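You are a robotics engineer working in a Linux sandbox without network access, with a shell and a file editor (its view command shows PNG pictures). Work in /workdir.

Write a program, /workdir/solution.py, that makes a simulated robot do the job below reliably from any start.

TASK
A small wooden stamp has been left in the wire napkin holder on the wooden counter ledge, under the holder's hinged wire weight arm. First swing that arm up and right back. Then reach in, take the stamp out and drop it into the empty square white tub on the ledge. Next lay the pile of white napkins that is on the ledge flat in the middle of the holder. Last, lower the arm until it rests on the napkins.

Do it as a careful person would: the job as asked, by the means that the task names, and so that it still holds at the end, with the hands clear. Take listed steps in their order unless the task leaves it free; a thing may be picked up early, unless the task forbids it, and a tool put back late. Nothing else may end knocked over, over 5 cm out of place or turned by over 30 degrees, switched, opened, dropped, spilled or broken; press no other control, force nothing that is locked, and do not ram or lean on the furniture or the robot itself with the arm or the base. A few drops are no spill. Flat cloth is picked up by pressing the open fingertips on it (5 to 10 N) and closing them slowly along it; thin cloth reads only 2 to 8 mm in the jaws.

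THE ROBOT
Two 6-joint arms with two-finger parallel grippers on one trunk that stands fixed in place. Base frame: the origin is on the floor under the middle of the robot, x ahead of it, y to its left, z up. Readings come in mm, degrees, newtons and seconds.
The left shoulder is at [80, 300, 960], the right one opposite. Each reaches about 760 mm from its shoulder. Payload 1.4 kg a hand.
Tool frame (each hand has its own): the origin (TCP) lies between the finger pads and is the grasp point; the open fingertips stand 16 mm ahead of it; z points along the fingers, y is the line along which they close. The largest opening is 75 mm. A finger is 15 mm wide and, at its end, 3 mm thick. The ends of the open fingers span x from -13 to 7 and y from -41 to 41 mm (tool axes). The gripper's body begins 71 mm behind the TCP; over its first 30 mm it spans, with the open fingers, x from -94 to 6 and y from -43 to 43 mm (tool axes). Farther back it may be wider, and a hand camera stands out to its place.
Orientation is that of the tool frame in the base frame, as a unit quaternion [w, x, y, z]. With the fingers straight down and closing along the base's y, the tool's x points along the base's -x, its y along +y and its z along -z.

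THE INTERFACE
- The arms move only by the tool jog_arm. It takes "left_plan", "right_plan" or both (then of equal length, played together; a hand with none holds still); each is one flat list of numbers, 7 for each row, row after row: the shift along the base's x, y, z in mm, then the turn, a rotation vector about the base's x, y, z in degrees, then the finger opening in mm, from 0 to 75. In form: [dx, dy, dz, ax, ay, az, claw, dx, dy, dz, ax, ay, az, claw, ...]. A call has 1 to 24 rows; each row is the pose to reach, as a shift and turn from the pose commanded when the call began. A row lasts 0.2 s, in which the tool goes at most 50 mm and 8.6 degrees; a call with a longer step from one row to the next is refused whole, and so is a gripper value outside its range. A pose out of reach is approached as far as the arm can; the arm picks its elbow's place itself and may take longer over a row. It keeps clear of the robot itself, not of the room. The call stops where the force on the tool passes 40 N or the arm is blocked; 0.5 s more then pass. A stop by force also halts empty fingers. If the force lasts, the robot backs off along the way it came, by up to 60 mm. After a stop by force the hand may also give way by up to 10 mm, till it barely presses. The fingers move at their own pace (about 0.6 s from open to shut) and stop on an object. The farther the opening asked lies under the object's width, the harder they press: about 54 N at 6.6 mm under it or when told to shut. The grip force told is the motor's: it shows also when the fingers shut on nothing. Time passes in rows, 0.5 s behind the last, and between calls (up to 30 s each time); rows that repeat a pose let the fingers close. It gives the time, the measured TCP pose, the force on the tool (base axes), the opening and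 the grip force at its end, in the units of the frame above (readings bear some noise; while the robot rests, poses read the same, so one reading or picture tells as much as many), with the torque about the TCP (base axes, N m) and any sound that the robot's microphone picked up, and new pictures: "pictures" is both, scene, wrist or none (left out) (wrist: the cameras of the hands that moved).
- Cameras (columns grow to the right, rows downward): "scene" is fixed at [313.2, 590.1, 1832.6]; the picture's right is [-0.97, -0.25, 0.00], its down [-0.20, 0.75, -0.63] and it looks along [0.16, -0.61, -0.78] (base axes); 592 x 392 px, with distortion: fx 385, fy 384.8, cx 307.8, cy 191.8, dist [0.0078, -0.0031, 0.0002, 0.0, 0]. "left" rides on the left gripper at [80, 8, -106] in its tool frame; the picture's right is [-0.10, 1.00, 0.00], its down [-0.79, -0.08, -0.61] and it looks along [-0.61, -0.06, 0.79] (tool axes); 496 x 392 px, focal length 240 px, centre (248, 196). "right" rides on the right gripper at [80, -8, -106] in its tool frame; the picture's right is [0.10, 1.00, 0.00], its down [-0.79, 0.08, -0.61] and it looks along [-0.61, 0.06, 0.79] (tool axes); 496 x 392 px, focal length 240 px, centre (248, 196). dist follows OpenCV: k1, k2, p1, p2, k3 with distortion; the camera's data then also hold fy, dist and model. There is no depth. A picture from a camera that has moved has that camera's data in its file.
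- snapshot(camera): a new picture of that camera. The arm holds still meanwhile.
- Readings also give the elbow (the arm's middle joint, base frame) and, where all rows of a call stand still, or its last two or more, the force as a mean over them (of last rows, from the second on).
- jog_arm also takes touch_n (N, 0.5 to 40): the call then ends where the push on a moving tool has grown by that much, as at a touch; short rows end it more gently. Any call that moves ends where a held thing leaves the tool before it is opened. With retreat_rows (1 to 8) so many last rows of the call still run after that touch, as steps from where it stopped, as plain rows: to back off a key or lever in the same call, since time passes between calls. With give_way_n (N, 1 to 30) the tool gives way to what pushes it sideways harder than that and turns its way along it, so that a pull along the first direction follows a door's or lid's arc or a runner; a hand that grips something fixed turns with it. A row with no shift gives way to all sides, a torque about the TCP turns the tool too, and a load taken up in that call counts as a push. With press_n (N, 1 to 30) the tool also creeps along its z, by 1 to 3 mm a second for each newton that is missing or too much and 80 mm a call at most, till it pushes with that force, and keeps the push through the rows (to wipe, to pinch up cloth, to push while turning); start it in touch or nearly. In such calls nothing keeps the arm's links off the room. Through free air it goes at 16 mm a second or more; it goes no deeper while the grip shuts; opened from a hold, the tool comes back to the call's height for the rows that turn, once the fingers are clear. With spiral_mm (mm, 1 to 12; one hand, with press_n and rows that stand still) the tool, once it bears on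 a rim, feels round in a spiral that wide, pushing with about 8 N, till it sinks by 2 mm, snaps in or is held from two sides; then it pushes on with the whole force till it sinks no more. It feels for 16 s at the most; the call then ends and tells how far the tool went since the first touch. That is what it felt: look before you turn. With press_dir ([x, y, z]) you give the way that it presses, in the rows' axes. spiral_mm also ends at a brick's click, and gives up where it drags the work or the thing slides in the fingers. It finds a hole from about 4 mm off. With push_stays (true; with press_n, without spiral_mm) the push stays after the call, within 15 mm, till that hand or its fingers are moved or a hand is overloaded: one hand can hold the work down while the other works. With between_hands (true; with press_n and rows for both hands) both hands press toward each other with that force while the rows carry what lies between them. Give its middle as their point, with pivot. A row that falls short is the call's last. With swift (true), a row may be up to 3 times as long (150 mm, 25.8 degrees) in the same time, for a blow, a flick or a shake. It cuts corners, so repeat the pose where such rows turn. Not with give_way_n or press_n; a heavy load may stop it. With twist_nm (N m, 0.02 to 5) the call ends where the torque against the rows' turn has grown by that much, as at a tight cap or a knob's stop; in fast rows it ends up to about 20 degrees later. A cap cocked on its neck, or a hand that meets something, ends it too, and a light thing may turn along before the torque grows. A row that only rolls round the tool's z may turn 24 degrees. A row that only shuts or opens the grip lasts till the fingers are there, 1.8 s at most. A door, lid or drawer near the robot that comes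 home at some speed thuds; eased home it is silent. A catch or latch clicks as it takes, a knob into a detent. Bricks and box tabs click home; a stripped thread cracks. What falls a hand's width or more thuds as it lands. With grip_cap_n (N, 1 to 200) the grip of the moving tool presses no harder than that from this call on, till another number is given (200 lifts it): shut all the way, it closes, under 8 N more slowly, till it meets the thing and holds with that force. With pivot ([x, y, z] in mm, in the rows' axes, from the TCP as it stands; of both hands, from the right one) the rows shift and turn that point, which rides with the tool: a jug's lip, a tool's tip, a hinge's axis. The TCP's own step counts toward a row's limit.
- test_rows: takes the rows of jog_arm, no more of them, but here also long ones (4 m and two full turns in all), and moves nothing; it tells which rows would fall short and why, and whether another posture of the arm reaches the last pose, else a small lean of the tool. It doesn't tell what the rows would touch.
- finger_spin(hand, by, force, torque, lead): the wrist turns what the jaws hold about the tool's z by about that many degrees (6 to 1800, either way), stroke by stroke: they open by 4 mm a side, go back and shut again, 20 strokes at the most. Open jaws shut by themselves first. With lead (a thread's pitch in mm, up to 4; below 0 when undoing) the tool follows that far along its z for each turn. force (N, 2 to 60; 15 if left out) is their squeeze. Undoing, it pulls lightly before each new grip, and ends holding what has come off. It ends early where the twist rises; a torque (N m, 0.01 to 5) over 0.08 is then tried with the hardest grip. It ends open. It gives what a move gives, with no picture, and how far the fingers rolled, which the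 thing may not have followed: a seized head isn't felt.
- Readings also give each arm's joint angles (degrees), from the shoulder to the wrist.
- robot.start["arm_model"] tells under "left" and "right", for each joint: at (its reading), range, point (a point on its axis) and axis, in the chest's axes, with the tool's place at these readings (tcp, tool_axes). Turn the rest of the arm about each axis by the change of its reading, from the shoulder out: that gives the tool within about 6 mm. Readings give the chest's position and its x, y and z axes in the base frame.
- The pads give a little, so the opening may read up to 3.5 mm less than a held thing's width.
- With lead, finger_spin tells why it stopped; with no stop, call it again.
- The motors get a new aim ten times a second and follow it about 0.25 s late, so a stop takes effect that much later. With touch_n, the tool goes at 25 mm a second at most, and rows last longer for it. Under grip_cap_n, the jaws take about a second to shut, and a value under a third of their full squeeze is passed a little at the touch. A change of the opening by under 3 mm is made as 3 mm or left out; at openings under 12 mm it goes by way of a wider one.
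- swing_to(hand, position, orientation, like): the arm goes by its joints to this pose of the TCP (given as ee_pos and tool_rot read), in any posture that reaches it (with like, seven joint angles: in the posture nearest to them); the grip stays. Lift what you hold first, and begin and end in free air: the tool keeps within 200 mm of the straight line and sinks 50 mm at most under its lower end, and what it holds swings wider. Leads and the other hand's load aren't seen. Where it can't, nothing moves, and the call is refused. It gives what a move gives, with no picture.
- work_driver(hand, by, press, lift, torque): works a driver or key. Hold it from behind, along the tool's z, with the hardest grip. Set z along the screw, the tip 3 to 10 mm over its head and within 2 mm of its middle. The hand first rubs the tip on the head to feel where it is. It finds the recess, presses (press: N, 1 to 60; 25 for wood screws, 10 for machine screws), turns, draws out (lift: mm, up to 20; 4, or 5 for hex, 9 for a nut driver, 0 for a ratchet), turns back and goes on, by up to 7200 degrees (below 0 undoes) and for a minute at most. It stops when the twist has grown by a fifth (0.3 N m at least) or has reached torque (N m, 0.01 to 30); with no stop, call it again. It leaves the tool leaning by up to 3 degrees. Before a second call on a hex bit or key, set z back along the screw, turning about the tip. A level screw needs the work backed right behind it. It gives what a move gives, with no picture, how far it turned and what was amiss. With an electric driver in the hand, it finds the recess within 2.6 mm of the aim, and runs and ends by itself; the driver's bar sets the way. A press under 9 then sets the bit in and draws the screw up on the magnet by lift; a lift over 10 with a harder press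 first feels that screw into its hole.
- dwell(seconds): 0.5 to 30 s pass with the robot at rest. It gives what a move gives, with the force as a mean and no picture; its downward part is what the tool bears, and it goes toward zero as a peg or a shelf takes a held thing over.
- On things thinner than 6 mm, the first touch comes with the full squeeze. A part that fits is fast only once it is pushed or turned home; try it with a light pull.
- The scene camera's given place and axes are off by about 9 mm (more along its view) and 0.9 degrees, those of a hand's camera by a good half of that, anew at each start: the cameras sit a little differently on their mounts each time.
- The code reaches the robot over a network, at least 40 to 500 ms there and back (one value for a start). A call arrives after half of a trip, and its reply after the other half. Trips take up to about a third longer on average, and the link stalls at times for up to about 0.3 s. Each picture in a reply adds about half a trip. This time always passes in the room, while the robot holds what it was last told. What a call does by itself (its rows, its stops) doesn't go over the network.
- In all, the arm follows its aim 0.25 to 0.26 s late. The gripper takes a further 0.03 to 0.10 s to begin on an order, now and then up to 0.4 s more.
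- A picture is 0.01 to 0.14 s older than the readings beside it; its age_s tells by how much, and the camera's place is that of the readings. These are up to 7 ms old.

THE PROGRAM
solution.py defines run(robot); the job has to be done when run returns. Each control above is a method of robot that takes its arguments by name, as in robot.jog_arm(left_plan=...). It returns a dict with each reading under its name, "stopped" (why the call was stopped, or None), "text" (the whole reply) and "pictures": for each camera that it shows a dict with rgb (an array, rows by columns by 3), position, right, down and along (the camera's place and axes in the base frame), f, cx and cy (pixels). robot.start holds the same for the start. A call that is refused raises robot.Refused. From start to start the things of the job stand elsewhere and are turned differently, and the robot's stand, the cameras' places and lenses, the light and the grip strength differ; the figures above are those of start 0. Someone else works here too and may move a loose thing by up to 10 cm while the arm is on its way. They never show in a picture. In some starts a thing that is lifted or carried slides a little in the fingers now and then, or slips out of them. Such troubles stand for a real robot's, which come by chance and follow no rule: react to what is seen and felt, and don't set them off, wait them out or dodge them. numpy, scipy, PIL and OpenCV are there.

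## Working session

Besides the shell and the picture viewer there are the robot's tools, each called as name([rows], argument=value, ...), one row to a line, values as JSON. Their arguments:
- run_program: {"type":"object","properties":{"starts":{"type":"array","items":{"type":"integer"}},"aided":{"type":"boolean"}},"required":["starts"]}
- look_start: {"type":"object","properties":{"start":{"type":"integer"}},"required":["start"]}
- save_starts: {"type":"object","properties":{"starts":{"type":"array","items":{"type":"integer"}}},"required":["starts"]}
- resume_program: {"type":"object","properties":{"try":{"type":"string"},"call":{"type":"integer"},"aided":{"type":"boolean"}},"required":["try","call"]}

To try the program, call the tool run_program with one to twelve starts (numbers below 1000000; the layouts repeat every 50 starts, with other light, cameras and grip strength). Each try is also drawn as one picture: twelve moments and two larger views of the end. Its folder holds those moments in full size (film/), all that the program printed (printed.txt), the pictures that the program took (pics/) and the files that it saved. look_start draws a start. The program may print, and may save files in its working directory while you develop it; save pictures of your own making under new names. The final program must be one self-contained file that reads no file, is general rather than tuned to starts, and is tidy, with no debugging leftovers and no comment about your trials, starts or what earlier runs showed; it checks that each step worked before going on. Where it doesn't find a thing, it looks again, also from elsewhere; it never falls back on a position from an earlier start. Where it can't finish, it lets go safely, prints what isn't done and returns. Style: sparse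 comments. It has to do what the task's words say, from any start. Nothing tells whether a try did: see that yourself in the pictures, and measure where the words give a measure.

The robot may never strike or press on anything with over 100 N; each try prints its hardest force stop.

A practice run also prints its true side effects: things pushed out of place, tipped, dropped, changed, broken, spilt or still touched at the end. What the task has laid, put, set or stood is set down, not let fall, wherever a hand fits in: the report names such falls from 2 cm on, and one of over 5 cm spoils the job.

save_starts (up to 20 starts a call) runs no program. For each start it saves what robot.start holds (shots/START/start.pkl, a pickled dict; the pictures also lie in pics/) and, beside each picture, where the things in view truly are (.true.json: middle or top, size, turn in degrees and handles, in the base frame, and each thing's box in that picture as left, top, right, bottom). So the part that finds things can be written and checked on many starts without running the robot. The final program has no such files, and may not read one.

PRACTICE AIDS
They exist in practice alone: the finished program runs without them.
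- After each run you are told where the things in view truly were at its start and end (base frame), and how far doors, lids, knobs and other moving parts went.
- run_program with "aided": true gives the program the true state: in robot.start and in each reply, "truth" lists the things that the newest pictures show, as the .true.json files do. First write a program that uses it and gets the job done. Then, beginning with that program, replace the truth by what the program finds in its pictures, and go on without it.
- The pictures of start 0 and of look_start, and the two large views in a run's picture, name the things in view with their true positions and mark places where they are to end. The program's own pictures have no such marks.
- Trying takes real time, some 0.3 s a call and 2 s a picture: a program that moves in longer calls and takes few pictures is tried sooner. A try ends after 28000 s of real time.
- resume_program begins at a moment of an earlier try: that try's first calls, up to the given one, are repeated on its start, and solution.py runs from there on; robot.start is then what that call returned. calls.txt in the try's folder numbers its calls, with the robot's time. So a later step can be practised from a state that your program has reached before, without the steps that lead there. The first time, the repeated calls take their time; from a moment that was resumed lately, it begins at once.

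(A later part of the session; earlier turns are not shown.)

```bash
cd /workdir && cat dev/mk.sh && cat dev/p1.py && cat dev/p2.py
```

```text
cd /workdir; cat dev/p1.py dev/p2.py dev/p3.py dev/p4.py ${1:+dev/dbg.py} > solution.py
import cv2
import numpy as np
from scipy.spatial.transform import Rotation

BLURS = (4.0, 2.2, 1.2, 0.7)


def turn(rotvec):
    return Rotation.from_rotvec(np.array(rotvec, float), degrees=True).as_matrix()


def yawed(degrees):
    return turn(np.multiply.outer(degrees, [0, 0, 1]))


def facing(yaw, pitch, roll=0.0):
    """Tool axes for fingers that head along yaw and point pitch degrees below level."""
    return Rotation.from_euler("ZYZ", [yaw, 90 + pitch, roll], degrees=True).as_matrix()


def apply(axes, vector):
    return (axes @ np.asarray(vector, float)[..., None])[..., 0]


def chain(a, b):
    """Pose b, given in the frame of pose a. A pose is (place, axes), or arrays of them."""
    return a[0] + apply(a[1], b[0]), a[1] @ b[1]


def inverse(pose):
    back = np.swapaxes(pose[1], -1, -2)
    return -apply(back, pose[0]), back


def gap(a, b):
    """Shift and turn that lead from pose a to pose b."""
    return np.r_[b[0] - a[0], Rotation.from_matrix(b[1] @ a[1].T).as_rotvec(degrees=True)]


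def moved(pose, change):
    return pose[0] + change[..., :3], turn(change[..., 3:6]) @ pose[1]


def strokes(points, step, *extra):
    """Samples of a polyline as rows of place, direction and the extra values."""
    points = np.asarray(points, float)
    rows = []
        length = np.linalg.norm(b - a)
        count = max(1, round(length / step))
        rows += [[*(a + (b - a) * (i + 0.5) / count), *((b - a) / length), *extra] for i in range(count)]
    return np.array(rows)


def solid(foot, top, step):
    """Samples round the top and the sides of a convex body, each with its face's normal."""
    rows = []
    for face in [top] + [[foot[i - 1], foot[i], top[i], top[i - 1]] for i in range(len(top))]:
        normal = np.cross(face[1] - face[0], face[2] - face[1])
        rows.append(strokes([*face, face[0]], step, *normal / np.linalg.norm(normal)))
    return np.vstack(rows)


def oblong(half_x, half_y, z, radius=0.0):
    """Corners of a level rectangle, anticlockwise, rounded if a radius is given."""
    corners = []
    for i, (x, y) in enumerate([(1, 1), (-1, 1), (-1, -1), (1, -1)]):
        for angle in np.radians(90 * i + np.array([0, 45, 90] if radius else [0])):
            corners.append([x * (half_x - radius) + radius * np.cos(angle), y * (half_y - radius) + radius * np.sin(angle), z])
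    return np.array(corners)


def wire_sides(wires, eye):
    """The two outlines that round wires show to an eye."""
    across = np.cross(wires[:, 3:6], wires[:, :3] - eye)
    across *= wires[:, 6:] / np.linalg.norm(across, axis=1)[:, None]
    return np.vstack([np.c_[wires[:, :3] + side * across, wires[:, 3:6]] for side in (1, -1)])


def search(score, spread, seeds=None, levels=(1, 2, 3), keep=12, brood=96):
    """Best parameters and their score, by an evolution strategy from many seeds, coarse to fine."""
    rng = np.random.default_rng(0)
    dims = len(spread)
    if seeds is None:
        seeds = rng.normal(size=(4000, dims)) * spread
    values = np.concatenate([score(part, levels[0]) for part in np.array_split(seeds, len(seeds) // 200 + 1)])
    means = seeds[np.argsort(-values)[:keep]]
    covs = np.tile(np.diag((0.35 * np.array(spread)) ** 2), (len(means), 1, 1))
    for i, level in enumerate([*np.repeat(levels, 6), *[levels[-1]] * 3 * dims]):
        steps = rng.normal(size=(len(means), brood, dims)) @ np.swapaxes(np.linalg.cholesky(covs), 1, 2)
        values = np.array([score(mean + step, level) for mean, step in zip(means, steps)])
        best = np.take_along_axis(steps, np.argsort(-values)[:, :brood // 8, None], 1)
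        means = means + best.mean(1)
        covs = 0.4 * covs + 0.75 * np.swapaxes(best, 1, 2) @ best / best.shape[1]
        order = np.argsort(-values.max(1))[:max(2, int(len(means) * (0.88 if i > 3 else 1)))]
        means, covs = means[order], covs[order]
    values = score(means, levels[-1])
    return means[values.argmax()], float(values.max())


def gradients(image):
    image = cv2.GaussianBlur(image, (0, 0), 0.6)
    return cv2.Scharr(image, cv2.CV_32F, 1, 0) / 32, cv2.Scharr(image, cv2.CV_32F, 0, 1) / 32


class Picture:
    """Scores models against a picture; an eye is the camera's pose in the model's frame."""

    def __init__(self, data):
        self.f, self.cx, self.cy = (float(data[key]) for key in ("f", "cx", "cy"))
        self.rgb = data["rgb"].astype(np.float32)
        self.clear = np.ones(self.rgb.shape[:2], np.uint8)
        self.maps = {}

    def hide(self, corners, eye):
        u, v = self.project(corners, eye)
        hull = cv2.convexHull(np.c_[u[0], v[0]].astype(np.int32))
        cv2.fillConvexPoly(self.clear, hull, 0)
        cv2.polylines(self.clear, [hull], True, 0, 8)

    def feature(self, name):
        red, green, blue = np.moveaxis(self.rgb, 2, 0)
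        low, high = self.rgb.min(2), self.rgb.max(2)
        if name == "edge":
            gx, gy = gradients(self.rgb)
            xx, yy, xy = (gx * gx).mean(2), (gy * gy).mean(2), (gx * gy).mean(2)
            size = np.sqrt(xx + yy) + 1e-3
            return np.dstack([yy - xx, -2 * xy]) / (size * (size + 6))[..., None]
        crimson = (0.3 * red + 0.7 * blue - green) / (high + 20)
        if name == "white":
            return np.clip((low / (high + 15) - 0.55) / 0.2, -1, 1)
        if name == "red":
            return np.clip((crimson - 0.08) / 0.12, -1, 1)
        tones = {"paler": 200 * (low + 5) / (high + 10), "lighter": 100 * np.log(high + 20), "redder": 300 * crimson}
        slope = np.dstack(gradients(tones[name]))
        return slope / (np.linalg.norm(slope, axis=2)[..., None] + 6)

    def lookup(self, name, level, u, v):
        if name not in self.maps:
            image = self.feature(name)
            image[self.clear == 0] = 0
            self.maps[name] = [cv2.GaussianBlur(image, (0, 0), blur) for blur in BLURS]
        return cv2.remap(self.maps[name][level], u - 0.5, v - 0.5, cv2.INTER_LINEAR)

    def project(self, model, eye):
        """Pixels of the model's points and, where it has them, their directions."""
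        back = np.swapaxes(eye[1].reshape(-1, 3, 3), 1, 2).astype(np.float32)
        columns = model.T.astype(np.float32)
        point = back @ columns[:3] - back @ eye[0].reshape(-1, 3, 1).astype(np.float32)
        depth = np.maximum(point[:, 2], 5)
        x, y = point[:, 0] / depth, point[:, 1] / depth
        pixels = self.f * x + self.cx, self.f * y + self.cy
        if len(columns) == 3:
            return pixels
        way = back @ columns[3:6]
        du, dv = way[:, 0] - x * way[:, 2], way[:, 1] - y * way[:, 2]
        size = np.sqrt(du * du + dv * dv + 1e-3)
        if len(columns) == 9:
            shown = eye[0].reshape(-1, 3) @ columns[6:] > (columns[:3] * columns[6:]).sum(0)
            du, dv = du * shown, dv * shown
        return *pixels, du / size, dv / size

    def edges(self, model, eye, level):
        u, v, du, dv = self.project(model, eye)
        field = self.lookup("edge", level, u, v)
        return (field[..., 0] * (du * du - dv * dv) + field[..., 1] * 2 * du * dv).mean(1)

    def borders(self, name, model, eye, level):
        """How well the picture grows paler, or lighter, to the left of the model's lines."""
        u, v, du, dv = self.project(model, eye)
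        field = self.lookup(name, level, u, v)
        return (field[..., 0] * dv - field[..., 1] * du).mean(1)

    def colour(self, name, points, eye, level):
        return self.lookup(name, level, *self.project(points, eye)).mean(1)


def holder_wires():
    frame = oblong(75.5, 101, 12)
    wires = [strokes([*frame, frame[0]], 9, 1.5)]
    wires += [strokes([(-71, y, 12.2), (60, y, 12.2)], 11, 1.0) for y in 23.15 * np.arange(-3.5, 4)]
    wires.append(strokes([(75.5, y, z) for y, z in [(-30, 15), (-30, 68), (-23, 75.5), (23, 75.5), (30, 68), (30, 15)]], 11, 0.9))
    bow = [(26.3 * np.cos(a), 0, 62.2 + 26.3 * np.sin(a)) for a in np.linspace(0, np.pi, 9)]
    hoop = np.array([(26.3, 0, 15), *bow, (-26.3, 0, 15)])
    return np.vstack(wires + [strokes(hoop + [x, y, 0], 8, 1.2) for x in (-37.6, 37.6) for y in (-101, 101)])


HOLDER = holder_wires()
FINGER = np.array([[-41, 38.7, -26.2], [-6.5, 37.5, 14.3], [3.9, 37.5, 14.6], [6.2, 40.0, 13.6],
                   [4.8, 45.3, -10.4], [4.9, 61.2, -48.8], [9.6, 58.6, -61.4]])
HAND_ERROR = np.array([7, 0.2, 7, 3, 3, 3])


def hand_picture(data, mount, width):
    picture = Picture(data)
    finger = np.vstack([FINGER, [[-70, 40, -62], [-70, 62, -62]]]) - [0, 37.5 - width / 2, 0]
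    body = np.array([[x, y, z] for x in (9, -90) for y in (-62, 62) for z in (-60, -90)])
    for part in (finger, finger * [1, -1, 1], body):
        picture.hide(part, mount)
    return picture


def ring(corners, step, *extra):
    return strokes([*corners, corners[0]], step, *extra)


LEDGE_LINE = strokes([(0, 260, 0), (0, -260, 0)], 13)
LEDGE_EDGES = [("paler", 80, 0), ("paler", -80, -10), ("lighter", -80, -30)]
PILE_FOOT, PILE_COVER = oblong(50.5, 52.5, 1) @ yawed(2).T, oblong(50.5, 53, 16) @ yawed(-0.7).T + [7.4, 0, 0]
PILE, PILE_RIM = solid(PILE_FOOT, PILE_COVER, 8), ring(PILE_COVER, 6)
PILE_TOP = np.array([[x, y, 16] for x in np.linspace(-42, 42, 5) for y in np.linspace(-44, 44, 5)])
TUB_BODY = solid(oblong(45, 50, 1, 10), oblong(55, 60, 97, 13), 16)
TUB = np.vstack([TUB_BODY[TUB_BODY[:, 2] < 95], ring(oblong(59, 64, 100, 17), 16, 0, 0, 1)])
TUB_RIM, TUB_MOUTH = ring(oblong(59, 64, 100, 17), 10), ring(oblong(52, 57, 100, 11), 10)
TUB_WALL = np.vstack([oblong(38, 42, z, 10) for z in (15, 45, 80)])
TUB_OPENING = np.array([[x, y, 100] for x in range(-48, 49, 2) for y in range(-48, 49, 2)])
STAMP_BASE = solid(oblong(17, 17, 0), oblong(17, 17, 12), 4)
STAMP_PAD = np.array([[18 * np.cos(a), 18 * np.sin(a), z] for a in np.linspace(-1, 1, 7) for z in (2, 6, 9)])
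STAMP_OUTLINE = np.vstack([strokes([(0, r * side, z) for r, z in [(15, 12), (8, 30), (15, 55), (7.5, 68)]], 3) for side in (1, -1)])
FLOOR, HINGE, ARM_LENGTH, BALL_RADIUS = 14.0, np.array([75.5, 0, 75.3]), 116.5, 6.0
ARM_WIRES = np.vstack([strokes([(-8, 19 * side, 0), (8 - ARM_LENGTH, 1.5 * side, 0)], 4, 1.0) for side in (1, -1)])


def match_holder(picture, eye, level):
    return 2.5 * picture.edges(wire_sides(HOLDER, eye[0].mean(0)), eye, level)


def match_pile(picture, eye, level):
    return (0.5 * picture.edges(PILE_RIM, eye, level) + 0.15 * picture.borders("lighter", PILE_RIM, eye, level)
            + 2 * picture.borders("paler", PILE, eye, level) + 0.15 * picture.colour("white", PILE_TOP, eye, level))


def match_tub(picture, eye, level):
    return (picture.edges(TUB, eye, level) + 2 * picture.borders("paler", TUB, eye, level)
            + 0.4 * picture.edges(TUB_RIM, eye, level) - 0.6 * picture.borders("lighter", TUB_MOUTH, eye, level)
            + 0.15 * picture.colour("white", TUB_WALL, eye, level))


def match_stamp(picture, eye, level):
    front = yawed(np.degrees(np.arctan2(eye[0][:, 1], eye[0][:, 0])))
    head_on = chain(inverse((np.zeros(3), front)), eye)
    return (0.7 * picture.edges(STAMP_OUTLINE, head_on, level) + 2 * picture.borders("redder", STAMP_BASE, eye, level)
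            + 0.3 * picture.colour("red", STAMP_PAD, head_on, level))


def match_arm(picture, eye, level):
    centre = np.array([-ARM_LENGTH, 0, 0])
    sight = eye[0].mean(0) - centre
    circle = np.linspace(0, 2 * np.pi, 25)
    outline = centre + BALL_RADIUS * np.c_[np.cos(circle), np.sin(circle)] @ np.linalg.svd(sight[None])[2][1:]
    outline = np.c_[(outline[1:] + outline[:-1]) / 2, np.diff(outline, axis=0)]
    return picture.edges(wire_sides(ARM_WIRES, eye[0].mean(0)), eye, level) + 0.7 * picture.edges(outline, eye, level)


def arm_pose(angle):
    """The weight arm in the holder's frame; the angle is 0 where it is level and 90 where it is upright."""
    return HINGE, turn([0, angle, 0])


def ball_place(angle):
    return HINGE + turn([0, angle, 0]) @ [-ARM_LENGTH, 0, 0]


def standing(spot, height=0.0):
    """Pose of an upright thing from its spot: x, y and yaw."""
    spot = np.asarray(spot, float)
    return spot * [1, 1, 0] + [0, 0, height], yawed(spot[..., 2])


def scatter(middle, half, count):
    return middle + np.random.default_rng(1).uniform(-1, 1, (count, len(half))) * half


class View:
    """A hand camera's picture with the hand's pose in the ledge frame, which the fits correct."""

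    def __init__(self, picture, pose, mount):
        self.picture, self.pose, self.mount = picture, pose, mount

    def eye(self, errors=np.zeros((1, 6))):
        return chain(moved(self.pose, errors), self.mount)

    def match_ledge(self, eye, level):
        y = self.pose[0][1]
        return sum(self.picture.borders(name, LEDGE_LINE + [x, y, z, 0, 0, 0], eye, level) for name, x, z in LEDGE_EDGES) / 4

    def fit_ledge(self, doubt):
        def score(errors, level):
            return self.match_ledge(self.eye(errors), level) - 0.003 * ((errors / doubt) ** 2).sum(1)
        return search(score, doubt)

    def fit(self, match, guess, span, doubt=HAND_ERROR):
        """Spot of a thing on the ledge, the hand's pose that goes with it, and how well the thing matches."""
        def thing(x, eye, level):
            return match(self.picture, chain(inverse(standing(x[:, 6:])), eye), level)

        def score(x, level):
            eye = self.eye(x)
            stays = np.exp(-(((x[:, 6:] - guess) / [6, 14, 3]) ** 2).sum(1))
            unlikely = 0.004 * ((x[:, :6] / doubt) ** 2).sum(1) + 0.05 * np.maximum(np.abs(x[:, 6]) - 78, 0)
            return thing(x, eye, level) + self.match_ledge(eye, level) + 0.05 * stays - unlikely

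        errors = self.fit_ledge(doubt)[0]
        wide = scatter(np.r_[errors, guess], [2, 0, 2, 0, 0, 0, *span], 8000)
        near = scatter(np.r_[np.zeros(6), guess], [*HAND_ERROR, 3, 8, 3], 2000)
        spread = [6, 0.3, 6, 1.5, 1.5, 1.5, 9, 9, 6]
        fits = [search(score, spread, wide), search(score, spread, near, keep=4)]
        rough = max(fits, key=lambda fit: fit[1])[0]
        for quarter in range(round(span[2] / 45)):
            seeds = scatter(rough + 90 * quarter * np.eye(9)[8], [2, 0, 2, 0, 0, 0, 12, 12, 3], 600)
            fits.append(search(score, spread, seeds, keep=2))
        best = max(fits, key=lambda fit: fit[1])[0]
        return best[6:], moved(self.pose, best), float(thing(best[None], self.eye(best[None]), 3)[0])

    def find(self, match, placed, guess, span, tries=6000):
        """Spot of a thing and how well it matches, with the hand's pose taken as it is."""
        eye = self.eye()
        return search(lambda spots, level: match(self.picture, chain(inverse(placed(spots)), eye), level),
                      [10, 10, 10], scatter(guess, span, tries), keep=20, brood=48)

    def coloured_share(self, tub):
        """How much of the tub's mouth shows something that isn't white."""
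        eye = chain(inverse(tub), self.eye())
        return float((self.picture.lookup("white", 3, *self.picture.project(TUB_OPENING, eye)) < -0.3).mean())

    def arm_angle(self, holder):
        angles = np.arange(-25.0, 106)
        eyes = [chain(inverse(chain(holder, arm_pose(angle))), self.eye()) for angle in angles]
        scores = [match_arm(self.picture, eye, 2)[0] for eye in eyes]
        return angles[np.argmax(scores)], max(scores)

    def fit_arm(self, arm):
        """How far the weight arm is seen from its given pose, and how well it matches."""
        doubt = np.array([0.5, 7, 9, 2.5, 1.5, 1.5])

        def match(errors, level):
            return match_arm(self.picture, chain(inverse(arm), self.eye(errors)), level)
        errors = search(lambda errors, level: match(errors, level) - 0.008 * ((errors / doubt) ** 2).sum(1), doubt)[0]
        return -errors[:3], float(match(errors[None], 3)[0])
```

```bash
cd /workdir && cat dev/p3.py && cat dev/dbg.py && cat dev/ed.py
```

```text
JOINTS = [0, 1, 3, 4, 5, 6]
JOINT_LAG = np.array([0.16, 0.53, 0.44, 0.37, 0.33, 0.26])
EASING = (0.5, 0.78, 0.92, 1.0)
STIFFNESS = np.array([1.4, 1.4, 1.4, 0.175, 0.175, 0.175])


class Failed(Exception):
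    pass


def between(start, poses, step, turn_step):
    rows = []
    for end in poses:
        change = gap(start, end)
        count = int(max(np.linalg.norm(change[:3]) / step, np.linalg.norm(change[3:]) / turn_step)) + 1
        rows += [moved(start, change * (i + 1) / count) for i in range(count)]
        start = end
    return rows


class Linkage:
    def __init__(self, model, chest):
        self.rest, self.range, points, self.lines = (np.array(model[key], float)[JOINTS] for key in ("at", "range", "point", "axis"))
        self.range[2, 0] = 18
        self.points = points + chest
        self.tool = np.array(model["tcp"]) + chest, Rotation.from_matrix(np.array(model["tool_axes"]).T).as_matrix()

    def forward(self, joints):
        """The tool's pose and its change for each degree of each joint."""
        pose, hinges = (np.zeros(3), np.eye(3)), []
        for point, line, step in zip(self.points, self.lines, turn(self.lines * (joints - self.rest)[:, None])):
            hinges.append((pose[0] + pose[1] @ point, pose[1] @ line))
            pose = chain(pose, (point - step @ point, step))
        points, lines = np.swapaxes(hinges, 0, 1)
        pose = chain(pose, self.tool)
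        return pose, np.vstack([np.radians(np.cross(lines, pose[0] - points)).T, lines.T])

    def solve(self, pose, joints, margin):
        weight = np.array([1, 1, 1, 0.6, 0.6, 0.6])
        low, high = self.range[:, 0] + margin, self.range[:, 1] - margin
        for _ in range(40):
            joints = np.clip(joints, low, high)
            here, jacobian = self.forward(joints)
            error, jacobian = gap(here, pose) * weight, jacobian * weight[:, None]
            if np.linalg.norm(error) < 0.03:
                break
            pull = jacobian.T @ error
            jacobian[:, (joints <= low) & (pull < 0) | (joints >= high) & (pull > 0)] = 0
            step = np.linalg.solve(jacobian.T @ jacobian + 0.02 * np.eye(6), jacobian.T @ error)
            joints = joints + step / max(1, np.abs(step).max() / 15)
        return np.clip(joints, low, high), np.linalg.norm(error) < 0.5


class Hand:
    """One arm. Poses go in and out in the ledge frame, as this hand's camera last saw it."""

    def __init__(self, robot, name):
        self.robot, self.name, self.reply = robot, name, robot.start
        self.side = 1 if name == "left" else -1
        self.linkage = Linkage(robot.start["arm_model"][name], np.array(robot.start["chest position"]))
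        self.frame, self.twist = (np.zeros(3), np.eye(3)), np.eye(3)
        self.command = self.goal = self.reading()
        self.sense, self.sag, self.push = np.zeros(6), np.zeros(6), np.zeros(3)
        self.claw = 75
        self.mount = self.find_mount(robot.start["pictures"][name])

    def value(self, key):
        return np.array(self.reply[f"{self.name}_{key}"], float)

    def reading(self):
        return self.value("ee_pos"), Rotation.from_quat(np.roll(self.value("tool_rot"), -1)).as_matrix()

    def joints(self):
        return self.linkage.solve(self.reading(), self.value("joint angles")[JOINTS], -10)[0]

    def pose(self):
        place, axes = chain(inverse(self.frame), self.reading())
        return place, axes @ self.twist

    def as_read(self, pose):
        return chain(self.frame, (pose[0], pose[1] @ self.twist.T))

    def believe(self, pose):
        place, axes = self.reading()
        self.frame = place - self.frame[1] @ pose[0], self.frame[1]
        self.twist = axes.T @ self.frame[1] @ pose[1]

    def find_mount(self, data):
        """The camera's true pose on the tool, from the outline of the open fingers."""
        stated = np.array(data["position"]), np.array([data["right"], data["down"], data["along"]]).T
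        mount, picture = chain(inverse(self.reading()), stated), Picture(data)
        finger = FINGER - [0, 37.5 - self.value("width") / 2, 0]
        outline = np.vstack([strokes(finger * [1, side, 1], 4) for side in (1, -1)])
        doubt = np.array([4, 4, 7, 0.5, 0.5, 0.5])

        def eye(x):
            return chain(mount, (x[..., :3], turn(x[..., 3:])))
        return eye(search(lambda x, level: picture.edges(outline, eye(x), level) - 0.002 * ((x / doubt) ** 2).sum(1),
                          doubt, levels=(0, 1, 2, 3))[0])

    def look(self):
        data = self.robot.snapshot(camera=self.name)["pictures"][self.name]
        return View(hand_picture(data, self.mount, self.value("width")), self.pose(), self.mount)

    def reaches(self, *poses):
        return all(self.linkage.solve(self.as_read(pose), self.linkage.rest, 5)[1] for pose in poses)

    def choose(self, poses):
        for pose in poses:
            if self.reaches(pose):
                return pose
        raise Failed(f"the {self.name} hand can't reach the place")

    def play(self, commands, **options):
        rows = between(self.command, commands, 45, 8)
        for i in range(0, len(rows), 24):
            plan = [float(v) for row in rows[i:i + 24] for v in (*gap(self.command, row), self.claw)]
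            self.reply = self.robot.jog_arm(**{f"{self.name}_plan": plan}, **options)
            self.command = rows[i:i + 24][-1]
            if self.reply["stopped"] or "out of reach" in self.reply["text"]:
                self.goal, self.push = self.reading(), np.zeros(3)
                self.command = self.led(self.goal, self.joints())
                raise Failed(f"the {self.name} hand was stopped ({self.reply['stopped'] or 'out of reach'})")

    def led(self, pose, joints):
        """The command that leaves the tool at pose, since each joint trails by its friction, sag and load."""
        jacobian = self.linkage.forward(joints)[1]
        torque = np.degrees(self.push @ jacobian[:3]) / 1000
        return moved(pose, jacobian @ (self.sense * JOINT_LAG + self.sag + torque / STIFFNESS))

    def follow(self, poses, step, free):
        joints, commands = self.joints(), []
        if not free:
            joints = self.linkage.solve(self.goal, joints, 3)[0]
        *path, last, end = self.goal, *between(self.goal, poses, step, min(6, step / 2))
        for pose in [*path, last, *(moved(last, gap(last, end) * share) for share in EASING)][1:]:
            after, reached = self.linkage.solve(pose, joints, 3)
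            self.sense = np.clip(self.sense + (after - joints) / 0.06, -1, 1)
            self.goal, joints = pose if reached else self.linkage.forward(after)[0], after
            commands.append(self.led(self.goal, joints))
        self.play(commands + commands[-1:])
        if free:
            miss = np.linalg.solve(self.linkage.forward(joints)[1], gap(self.reading(), self.goal))
            self.sag += 0.7 * miss * (np.abs(self.sense) == 1)

    def move(self, *poses, claw=None, step=30, within=None, free=True):
        """Goes through the poses; free says that the hand touches nothing at the end."""
        self.claw = self.claw if claw is None else claw
        self.follow([self.as_read(pose) for pose in poses], step, free)
        for _ in range(3):
            if within and np.linalg.norm(self.behind()) > within:
                self.follow([self.goal], step, free)

    def press(self, poses, force):
        self.push = self.frame[1] @ force
        self.move(*poses, step=7, free=False)

    def shift(self, offset, **options):
        place, axes = self.pose()
        self.move((place + offset, axes), **options)

    def behind(self):
        return self.frame[1].T @ (self.goal[0] - self.reading()[0])

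    def feel(self, poses, way, limit):
        """Steps through the poses until something holds the hand back; says whether it did."""
        for pose in poses:
            self.move(pose, step=5, free=False)
            if self.behind() @ way > limit:
                return True
        return False

    def relax(self):
        self.goal, self.sense, self.push = self.reading(), np.zeros(6), np.zeros(3)
        self.play([self.led(self.goal, self.joints())])

    def holds(self):
        return self.claw == 0 and self.value("width") > 8

    def grip(self, claw, force=None):
        self.claw = claw
        self.play([self.command] * 4, **({"grip_cap_n": force} if force else {}))
        return float(self.value("width"))


import pickle, sys, traceback
np.set_printoptions(suppress=True, precision=1, linewidth=220)
_LOG=[]; _TXT=open('log.txt','w'); _TR={}; _W=[None]; _last=[{}]
def _f(a): return '('+' '.join('%.1f'%v if abs(v)<20 else '%.0f'%v for v in np.ravel(a))+')' if isinstance(a,(np.ndarray,list)) else '%.2f'%a if isinstance(a,(float,np.floating)) else str(a)
def _say(*a): _TXT.write(' '.join(map(_f,a))+'\n'); _TXT.flush()
def _where():
    f=sys._getframe(2); out=[]
    while f:
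        if isinstance(f.f_locals.get('self'),Job): out.append(f'{f.f_code.co_name}:{f.f_lineno-f.f_code.co_firstlineno}')
        f=f.f_back
    return '/'.join(out[::-1][:3])
def _upd(o):
    if not o.get('truth'): return
    _TR.update({t['name']:t for t in o['truth']})
    if _W[0] is None:
        h=_TR['wire napkin holder']; H=np.array(h['centre']); H[2]=h['foot_top_z'][0]; y=h['yaw']
        if 'tip tin' in _TR: v=np.array(_TR['tip tin']['centre'])-H; y=np.degrees(np.arctan2(v[1],v[0])-np.arctan2(405,137.2))
        _W[0]=H,yawed(y),y; _say('FRAME',H,float(y))
    H,R,y=_W[0]; now={'arm':'%.1f'%(_TR['napkin weight arm']['now']-24.7)} if 'napkin weight arm' in _TR else {}
    for n in('wire napkin holder','loyalty stamp','plastic tub','napkin pile'):
        if n in _TR: t=_TR[n]; now[n.split()[-1]]=_f(R.T@(t['centre']-H))+' y%.0f t%s'%(t['yaw']-y,t['tilt'])
    ch=[f'{k} {v}' for k,v in now.items() if _last[0].get(k)!=v]; _last[0]=now
    if ch: _say('      TRUE',*ch)
class _Robot:
    def __init__(s,r): s.r=r; s.start=r.start; s.Refused=r.Refused; _upd(r.start)
    def __getattr__(s,n):
        def call(**k):
            o=getattr(s.r,n)(**k); _upd(o); s.o=o; return o
        return call
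def _wrap(cls,name,after):
    if not hasattr(cls,name): return
    old=getattr(cls,name)
    def new(s,*a,**k):
        r=None
        try: r=old(s,*a,**k); return r
        finally: after(s,r,*a)
    setattr(cls,name,new)
def _played(s,r,*a):
    extra=[l for l in s.reply['text'].split('\n') if not l.startswith(('left_','right_','chest','clock')) and 'joints allow' not in l]
    _say(s.name[0].upper(),_where(),s.pose()[0],'p%.0f'%np.degrees(np.arcsin(-s.pose()[1][2,2])),'lag',s.behind(),'w%.1f'%s.value('width'),*extra)
    J=s.linkage.forward(s.joints())[1]; _PL.append(dict(tag=_where(),hand=s.name,q=s.joints(),lead=np.linalg.solve(J,gap(s.reading(),s.command)),sense=s.sense.copy(),sag=s.sag.copy(),lag=s.behind(),J=J,w=float(s.value('width')),clock=s.reply['clock']))
_PL=[]
def _looked(s,r,*a):
    r.n=len(_LOG); _LOG.append({'tag':_where(),'cam':s.name,'pic':s.robot.o['pictures'][s.name],'read':s.reading(),'belief':s.pose(),'width':float(s.value('width')),'truth':dict(_TR),'mt':s.mount,'spots':dict(_JOB[0].spots)})
    _say('   look',r.n,s.name[0],_where())
_JOB=[None]
_wrap(Job,'__init__',lambda s,r,*a:_JOB.__setitem__(0,s))
_wrap(Job,'align',lambda s,r,*a:_say('   yaw',float(np.degrees(np.arctan2(s.left.frame[1][1,0],s.left.frame[1][0,0])))))
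_wrap(Hand,'play',_played); _wrap(Hand,'look',_looked)
_wrap(View,'fit',lambda s,r,*a:r and _say('   fit',a[0].__name__[6:],r[0],'err',gap(s.pose,r[1]),'q',r[2]))
_wrap(View,'find',lambda s,r,*a:r and _say('   find',a[0].__name__[6:],r[0],'q',r[1]))
_wrap(View,'coloured_share',lambda s,r,*a:_say('   share',r))
_wrap(View,'arm_angle',lambda s,r,*a:r and _say('   angle',*r))
_wrap(View,'fit_arm',lambda s,r,*a:r and _say('   fit_arm',r[0],'q',r[1]))
_wrap(Failed,'__init__',lambda s,r,*a:_say('FAILED',*a))
_run=run
def run(robot):
    try: _run(_Robot(robot))
    except Failed as e: print('failed',e)
    finally: pickle.dump((_LOG,_PL),open('log.pkl','wb'))
def sub(f,a,b,n=1):
    f='/workdir/dev/'+f+'.py'; s=open(f).read(); assert a in s,(f,a); open(f,'w').write(s.replace(a,b) if n==0 else s.replace(a,b,n))
def put(f,name,text):
    "replace the def/class block called name"
    import re
    f='/workdir/dev/'+f+'.py'; L=open(f).read().split('\n')
    i=[k for k,l in enumerate(L) if re.match(r'\s*(def|class) '+name+r'\b',l)]; assert len(i)==1,(name,i); i=i[0]
    ind=len(L[i])-len(L[i].lstrip()); j=i+1
    while j<len(L) and (not L[j].strip() or len(L[j])-len(L[j].lstrip())>ind): j+=1
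    while not L[j-1].strip(): j-=1
    if not text:
        while j<len(L) and not L[j].strip(): j+=1
    open(f,'w').write('\n'.join(L[:i]+(text.strip('\n').split('\n') if text else [])+L[j:]))
```

```bash
cd /workdir && cat dev/p4.py
```

```text
BALL_GRIP = np.array([-1.5, 0, 11])
STAMP_GRIP = np.array([-3, 0, 0])
FINGERTIPS = np.array([5, 0, 15])
RIGHT_BACK = 96.5
KNOB_HEIGHT = 52
CARRY_HEIGHT = 178
PILE_BITE = 22
DRAG_FORCE = 5.0
THINGS = {"holder": (match_holder, 0.42), "tub": (match_tub, 0.45), "pile": (match_pile, 0.55)}


def holding(point, axes, offset):
    """The tool pose with these axes that puts the tool's point offset on the given point."""
    return np.asarray(point, float) - axes @ offset, axes


def backed(pose, distance):
    return pose[0] - distance * pose[1][:, 2], pose[1]


def raised(pose, height):
    return pose[0] + [0, 0, height], pose[1]


def square(angle):
    return (angle + 45) % 90 - 45


class Swing:
    """The hand's pose at the ball for each angle of the weight arm, with a heading that stays the same."""

    def __init__(self, job, hand):
        self.job, self.hand, self.top_shift = job, hand, np.array([0, 0, 4.0])
        for self.yaw, self.top_pitch in [(0, 10), (5, 5), (10, 5), (10, 0), (15, 0), (20, -3), (28, -3)]:
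            for self.low_pitch in (35, 28, 20):
                if hand.reaches(*map(self.pose, (98, 60, 30, 0, -20))):
                    return
        raise Failed("the weight arm is out of reach")

    def pose(self, angle, back=0.0):
        axes = facing(-self.yaw * self.hand.side, np.interp(angle, [0, 90], [self.low_pitch, self.top_pitch]))
        ball = ball_place(angle) + self.top_shift * np.interp(angle, [10, 80], [0, 1])
        return backed(chain(self.job.holder, holding(ball, axes, BALL_GRIP)), back)

    def sight(self, angle):
        """Looks for the ball of the raised arm and notes its place; says whether it is there."""
        arm = chain(self.job.holder, moved(arm_pose(angle), np.r_[self.top_shift, 0, 0, 0]))
        shift, quality = self.hand.look().fit_arm(arm)
        if quality > 0.41:
            self.top_shift += shift
        return quality > 0.41

    def is_up(self, angle):
        for back, aside in [(42, 0), (35, 12), (50, -12)]:
            place, axes = self.pose(angle, back)
            self.hand.move((place + [0, aside, 0], axes), claw=60, step=15)
            if self.sight(angle):
                return True
        return False

    def close_in(self, angle):
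        self.job.approach(self.hand, "holder", [20, 120, 10], lambda: self.pose(angle, 40), claw=60)
        self.job.approach(self.hand, "holder", [10, 10, 4], lambda: self.pose(angle, 20), claw=45, step=10)

    def advance(self, first, last, drop=0):
        """Goes ahead at the top until the hand is held back, and takes that as the ball's distance."""
        way = self.job.holder[1][:, 0]
        if not self.hand.feel([raised(self.pose(RIGHT_BACK, back), -drop) for back in range(first, last - 20, -3)], way, 3.2):
            raise Failed("the weight arm's stop wasn't felt")
        self.top_shift[0] += (self.hand.pose()[0] - self.pose(RIGHT_BACK, last)[0]) @ way

    def pinch(self):
        self.hand.relax()
        if not 8 < self.hand.grip(0, force=4) < 15:
            self.let_go(30)
            raise Failed("the fingers missed the weight arm's ball")

    def lead(self, start, end, back=0.0):
        angles = np.linspace(start, end, int(abs(end - start) / 4) + 2)
        self.hand.move(*(self.pose(angle, back) for angle in angles), step=12, free=False)

    def let_go(self, back):
        self.hand.relax()
        self.hand.grip(35)
        self.hand.move(backed(self.hand.pose(), back), step=12)


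class Scoop:
    """Poses of a hand with one finger under the pile's near edge, for a pile that lies flat on base."""

    def __init__(self, hand, floor):
        self.hand = hand
        for self.tilt in (28, 23, 33):
            for self.heading in (0, -10, -20):
                if hand.reaches(self.propped(floor, self.tilt), raised(self.propped(floor, 12), 100)):
                    return
        raise Failed("the holder is out of reach")

    def pose(self, base, fingertip, tilt, opening):
        axes = turn([0, tilt, 0]) @ facing(self.heading, 0, 90)
        return chain(base, holding(fingertip, axes, [0, -opening / 2, 16]))

    def propped(self, base, tilt):
        """Holding the pile tilted about its far edge."""
        return self.pose(base, [51, 0, 0] + turn([0, tilt, 0]) @ [PILE_BITE - 102, 0, 0], tilt, 16)

    def aloft(self, base):
        return raised(self.propped(base, 12), 112 - base[0][2])

    def take(self, base):
        hand = self.hand
        hand.move(self.pose(base, [-72, 0, 10], 25, 60), self.pose(base, [-68, 0, -18], 25, 60), claw=60, step=15, within=3)
        hand.move(self.pose(base, [PILE_BITE - 51, 0, -18], 25, 60), step=8, free=False)
        hand.move(self.propped(base, 25), step=6, free=False)
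        if not 10 < hand.grip(0, force=30) < 20:
            hand.grip(60)
            hand.move(self.pose(base, [PILE_BITE - 51, 0, -18], 25, 60), self.pose(base, [-72, 0, -18], 25, 60), step=8)
            raise Failed("the fingers missed the napkins")
        hand.move(raised(self.propped(base, 25), 15), step=10)

    def lay(self, base):
        hand, tilt = self.hand, self.tilt
        hand.move(self.aloft(base), raised(self.propped(base, tilt), 25), step=12)
        hand.move(raised(self.propped(base, tilt), 8), step=8, free=False)
        hand.move(self.propped(base, tilt), step=4, free=False)
        hand.grip(50)
        hand.move(self.pose(base, [PILE_BITE - 53, 0, 9], tilt, 50), step=5, free=False)
        hand.move(self.pose(base, [-59, 0, 9], tilt, 50), step=5, free=False)
        hand.move(self.pose(base, [-90, 0, 40], tilt, 50), self.pose(base, [-120, 30, 110], tilt, 50), step=15)


class Job:
    def __init__(self, robot):
        self.left, self.right = self.hands = Hand(robot, "left"), Hand(robot, "right")
        self.spots = {}
        self.swing = self.scoop = self.put_back = None
        self.stamp_pitch = 45

    @property
    def holder(self):
        return standing(self.spots["holder"])

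    def inside(self, spots):
        return chain(self.holder, standing(spots, FLOOR))

    def locate(self, hand, name, span):
        match, least = THINGS[name]
        view = hand.look()
        spot, view.pose, quality = view.fit(match, self.spots[name], span)
        if quality < least:
            raise Failed(f"the {name} is not in sight")
        self.spots[name] = spot
        hand.believe(view.pose)
        return view

    def approach(self, hand, name, span, pose, **options):
        """Goes to a pose by a thing and looks, until the thing is where it was last seen."""
        for _ in range(4):
            before = self.spots[name]
            hand.move(pose(), **options)
            view = self.locate(hand, name, span)
            if np.linalg.norm((self.spots[name] - before)[:2]) < 15:
                return view
        raise Failed(f"the {name} doesn't stay in its place")

    def view_holder(self, hand, attempt=0):
        x, y, z, yaw = [(-115, 45, 135, 18), (-120, 90, 140, 32), (-130, 10, 135, 5)][attempt % 3]
        place = np.array([x, y * hand.side, z])
        hand.move(hand.choose(chain(self.holder, (place, facing(-yaw * hand.side, pitch))) for pitch in range(48, 20, -3)), claw=75)
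        return self.locate(hand, "holder", [20, 120, 10])

    def view_side(self, hand, name, attempt=0):
        y = self.spots["holder"][1] + hand.side * (280, 200, 380)[attempt % 3]
        hand.move(hand.choose((np.array([-140, y, CARRY_HEIGHT]), facing(0, pitch)) for pitch in range(50, 20, -5)))
        self.spots[name] = np.array([0, y, 0])
        return self.locate(hand, name, [70, 200, 180 if name == "pile" else 90])

    def park(self, hand):
        hand.claw = 75
        hand.follow([(np.array([330, 300 * hand.side, 1135.0]), facing(0, 50))], 40, True)

    def survey(self, attempt):
        fits = []
        x, share, yaw = [(390, 0.6, 28), (370, 0.8, 35), (380, 0.5, 15)][attempt % 3]
        for hand in self.hands:
            y = 300 * hand.side
            way_up = [(np.array([285, y, 1000]), facing(0, 85)), (np.array([300, y, 1115]), facing(0, 62))]
            way_up = [pose for pose in way_up if pose[0][2] > hand.reading()[0][2]]
            hand.follow([*way_up, (np.array([x, share * y, 1135]), facing(-yaw * hand.side, 48))], 40, True)
        for hand in self.hands:
            hand.frame = np.array([560.0, 0, 955]), np.eye(3)
            fits.append(hand.look().fit(match_holder, np.zeros(3), [10, 220, 4], np.array([35, 0.2, 12, 3, 3, 5])))
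        self.spots["holder"], _, quality = max(fits, key=lambda fit: fit[2])
        if quality < THINGS["holder"][1]:
            raise Failed("the holder is not in sight")
        self.align([fit[1] for fit in fits])
        nearer, other = self.hands if self.left.as_read(self.holder)[0][1] > 0 else self.hands[::-1]
        self.swing = Swing(self, nearer)
        self.park(other)

    def align(self, poses):
        """Turns the ledge frame so that it agrees with both hands' distances from the ledge."""
        read = self.left.reading()[0] - self.right.reading()[0]
        ahead = poses[0][0][0] - poses[1][0][0]
        yaw = np.degrees(np.arcsin(ahead / np.linalg.norm(read[:2])) - np.arctan2(read[0], read[1]))
        for hand, pose in zip(self.hands, poses):
            hand.frame = hand.frame[0], yawed(yaw)
            hand.believe(pose)

    def raise_arm(self, attempt):
        swing, hand = self.swing, self.swing.hand
        view = self.view_holder(hand, attempt)
        if not (attempt and swing.is_up(90)):
            spot, quality = view.find(match_stamp, self.inside, np.zeros(3), [60, 85, 45])
            if quality > 0.4 and abs(spot[1]) < 20:
                angle = np.degrees(np.arctan2(FLOOR + 69.5 - HINGE[2], HINGE[0] - 15 - spot[0]))
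            else:
                angle = self.view_holder(hand, 1).arm_angle(self.holder)[0]
            swing.close_in(angle)
            hand.move(swing.pose(angle, (0, -4, -2, -6)[attempt % 4]), claw=30, step=6, within=2)
            swing.pinch()
            swing.lead(angle, 90)
            swing.let_go(30)
            if not swing.is_up(90):
                raise Failed("the weight arm didn't stay up")
        hand.grip(4, force=30)
        hand.move(raised(swing.pose(90, 23), -2), step=6, within=2)
        swing.advance(25, 13, drop=2)
        hand.move(swing.pose(RIGHT_BACK, 30), step=8)
        if not swing.is_up(RIGHT_BACK):
            raise Failed("the weight arm didn't stay back")
        hand.move(swing.pose(RIGHT_BACK, 110))
        if hand is self.left:
            self.park(hand)

    def carrying(self, place):
        pitches = range(self.stamp_pitch, 0, -3)
        return self.right.choose(holding(place, facing(yaw, pitch), STAMP_GRIP) for pitch in pitches for yaw in (5, 15, -10, 30))

    def take_stamp(self, attempt):
        hand = self.right

        def grasp(view):
            spot, quality = view.find(match_stamp, self.inside, np.zeros(3), [60, 85, 45])
            if quality < 0.4:
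                raise Failed("the stamp is not in sight")
            knob = raised(self.inside(spot), KNOB_HEIGHT)[0]
            return hand.choose(holding(knob, facing(yaw, pitch), STAMP_GRIP) for pitch in range(42, 15, -4) for yaw in (10, 20, 28))

        pose = grasp(self.view_holder(hand, attempt))
        hand.move(backed(pose, 50))
        pose = grasp(self.locate(hand, "holder", [20, 120, 10]))
        hand.move(backed(pose, 40), pose, claw=65, step=10, within=3.5)
        hand.relax()
        if not 12 < hand.grip(0, force=25) < 37:
            hand.grip(65)
            raise Failed("the fingers missed the stamp")
        self.stamp_pitch = round(np.degrees(np.arcsin(-pose[1][2, 2])))
        above = self.carrying([pose[0][0] - 15, pose[0][1], CARRY_HEIGHT])
        self.put_back = lambda: (hand.move(above, pose, step=15), hand.grip(65))
        hand.move(self.carrying(raised(pose, 25)[0]), step=10)
        hand.move(above, step=20, within=6)

    def drop_stamp(self):
        hand = self.right

        def over_tub(height, back=0):
            x, y, _ = self.spots["tub"]
            return self.carrying([max(x - back, min(x, -50)), y, height])

        self.approach(hand, "tub", [50, 120, 90], lambda: over_tub(CARRY_HEIGHT, 35), step=20)
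        pitch = np.arcsin(-over_tub(100)[1][2, 2])
        hand.move(over_tub(168), over_tub(125 - 42 * np.tan(pitch)), step=10)
        hand.relax()
        hand.grip(float(hand.value("width")) + 10)
        hand.move(over_tub(160), step=15)

    def stamp_in_tub(self):
        hand = self.right

        def pose():
            place = standing(self.spots["tub"], 175)[0] + [-25, 25, 0]
            return hand.choose((place, facing(yaw, pitch, -90)) for pitch in range(60, 5, -5) for yaw in (0, 15))
        return self.approach(hand, "tub", [40, 100, 20], pose, claw=75).coloured_share(standing(self.spots["tub"])) > 0.02

    def bin_stamp(self, attempt):
        hand = self.right
        self.view_side(hand, "tub", attempt)
        if hand.holds() or not (attempt and self.stamp_in_tub()):
            if not hand.holds():
                self.take_stamp(attempt)
            self.drop_stamp()
            if not self.stamp_in_tub():
                raise Failed("the stamp is not in the tub")
        self.park(hand)

    def drag(self, target, height=0.0):
        """Presses both fingertips on the pile and slides it to the target spot."""
        hand = self.left

        def touch():
            return holding(standing(self.spots["pile"], height + 16)[0] + [ahead, 0, 0], facing(heading, pitch), FINGERTIPS)

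        def path(pose):
            grip = chain(inverse(standing(self.spots["pile"])), pose)
            return [chain(standing(spot), grip) for spot in np.linspace(self.spots["pile"], target, 5)]

        start = self.spots["pile"]
        heading = (start[2] - target[2]) / 2
        for ahead, pitch in [(a, p) for a in (5, -15, -30) for p in (60, 52, 45, 38)] + [(-30, 30)]:
            if hand.reaches(raised(touch(), 30), raised(path(touch())[-1], 30)):
                break
        else:
            raise Failed("the napkins are out of reach")
        hand.move(raised(touch(), 30), claw=70)
        if not height:
            self.locate(hand, "pile", [60, 110, 20])
            if np.abs(self.spots["pile"] - start).max() > 15:
                return
        hand.move(raised(touch(), 8), step=10, within=3)
        hand.press([touch()], [0, 0, -DRAG_FORCE])
        way = (target - self.spots["pile"]) * [1, 1, 0]
        hand.press(path((hand.pose()[0], touch()[1])), DRAG_FORCE * (0.55 * way / np.linalg.norm(way) - [0, 0, 1]))
        self.spots["pile"] = target
        hand.relax()
        hand.shift([0, 0, 30], step=8)

    def slide_to_edge(self):
        """Squares the pile up and slides it until it overhangs enough to get a finger under it."""
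        def viewpoint():
            place = standing(self.spots["pile"], 90)[0] - [45, 0, 0]
            return self.left.choose((place, facing(0, pitch)) for pitch in range(58, 20, -4))

        lane = self.spots["holder"][1] + 260
        for _ in range(7):
            self.approach(self.left, "pile", [60, 110, 180], viewpoint, claw=75)
            x, y, yaw = self.spots["pile"]
            skew = square(yaw)
            if abs(x + 59) < 4 and abs(skew) < 12:
                return
            if abs(skew) > 20 or abs(skew) > 10 and x < -45:
                self.drag(np.array([-35, lane + np.copysign(45, lane - y), yaw - 1.1 * skew]))
            else:
                self.drag(np.array([-59, np.clip(y, lane - 20, lane + 40), yaw - 1.1 * skew]))
        raise Failed("the napkins would not slide to the ledge's edge")

    def take_pile(self):
        hand = self.left
        scoop = self.scoop = Scoop(hand, raised(self.holder, FLOOR))

        def base():
            return standing([*self.spots["pile"][:2], square(self.spots["pile"][2])])

        hand.move(scoop.pose(base(), [-85, 0, 35], 30, 75))
        self.locate(hand, "pile", [30, 110, 10])
        if self.spots["pile"][0] > -52:
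            raise Failed("the napkins don't overhang the ledge")
        scoop.take(base())
        middle = standing([-10, self.spots["pile"][1], 0])
        self.put_back = lambda: scoop.lay(middle)
        hand.move(raised(scoop.propped(middle, 18), 25), scoop.aloft(middle), step=15)

    def pile_in_holder(self, attempt):
        view = self.view_holder(self.left, attempt)
        view.arm_angle(self.holder)
        spot, quality = view.find(match_pile, self.inside, np.zeros(3), [50, 50, 180])
        return spot if quality > 0.55 else None

    def lay_pile(self, attempt):
        hand = self.left
        if not hand.holds() and self.pile_in_holder(attempt + 1) is None:
            self.view_side(hand, "pile", attempt)
            self.slide_to_edge()
            self.take_pile()
        if hand.holds():
            self.approach(hand, "holder", [20, 120, 10], lambda: self.scoop.aloft(self.inside([-6, 20 * attempt, 0])), step=20)
            self.scoop.lay(self.inside([-6, 0, 0]))
        for _ in range(3):
            spot = self.pile_in_holder(attempt)
            if spot is None:
                raise Failed("the napkins don't lie flat in the holder")
            if np.linalg.norm(spot[:2]) < 11:
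                break
            self.spots["pile"] = np.r_[self.inside(spot)[0][:2], self.spots["holder"][2]]
            self.drag(self.spots["holder"], FLOOR)
        if hand is not self.swing.hand:
            self.park(hand)

    def arm_rests(self):
        for attempt in (1, 0):
            angle, quality = self.view_holder(self.swing.hand, attempt).arm_angle(self.holder)
            if -24 < angle < -13:
                return True
        return False

    def lower_arm(self, attempt):
        swing, hand = self.swing, self.swing.hand
        self.view_holder(hand, attempt)
        swing.close_in(10)
        hand.move(swing.pose(RIGHT_BACK, 100))
        if swing.is_up(RIGHT_BACK):
            hand.move(swing.pose(RIGHT_BACK, 22), claw=45, step=8, within=2)
            swing.sight(RIGHT_BACK)
            swing.advance(14, 3)
            swing.pinch()
            swing.lead(RIGHT_BACK, -10, 3)
            hand.feel([swing.pose(angle, 3) for angle in np.arange(-12, -27, -1.2)], [0, 0, -1], 3)
            swing.let_go(40)
        if not self.arm_rests():
            raise Failed("the weight arm doesn't rest on the napkins")
        self.park(hand)

    def withdraw(self):
        """Takes empty hands away from the ledge, and lifts a loaded one clear."""
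        for hand in self.hands:
            if "holder" in self.spots and hand.pose()[0][0] > -190:
                if not hand.holds():
                    hand.move(backed(hand.pose(), 40), step=12)
                place, axes = hand.pose()
                hand.move((np.r_[place[:2], max(place[2], CARRY_HEIGHT)], axes), step=20)
                if not hand.holds():
                    self.park(hand)


def run(robot):
    job = Job(robot)
    for step in (job.survey, job.raise_arm, job.bin_stamp, job.lay_pile, job.lower_arm):
        for attempt in range(3):
            try:
                step(attempt)
                break
            except Failed as trouble:
                print(trouble)
                job.withdraw()
        else:
            return
```

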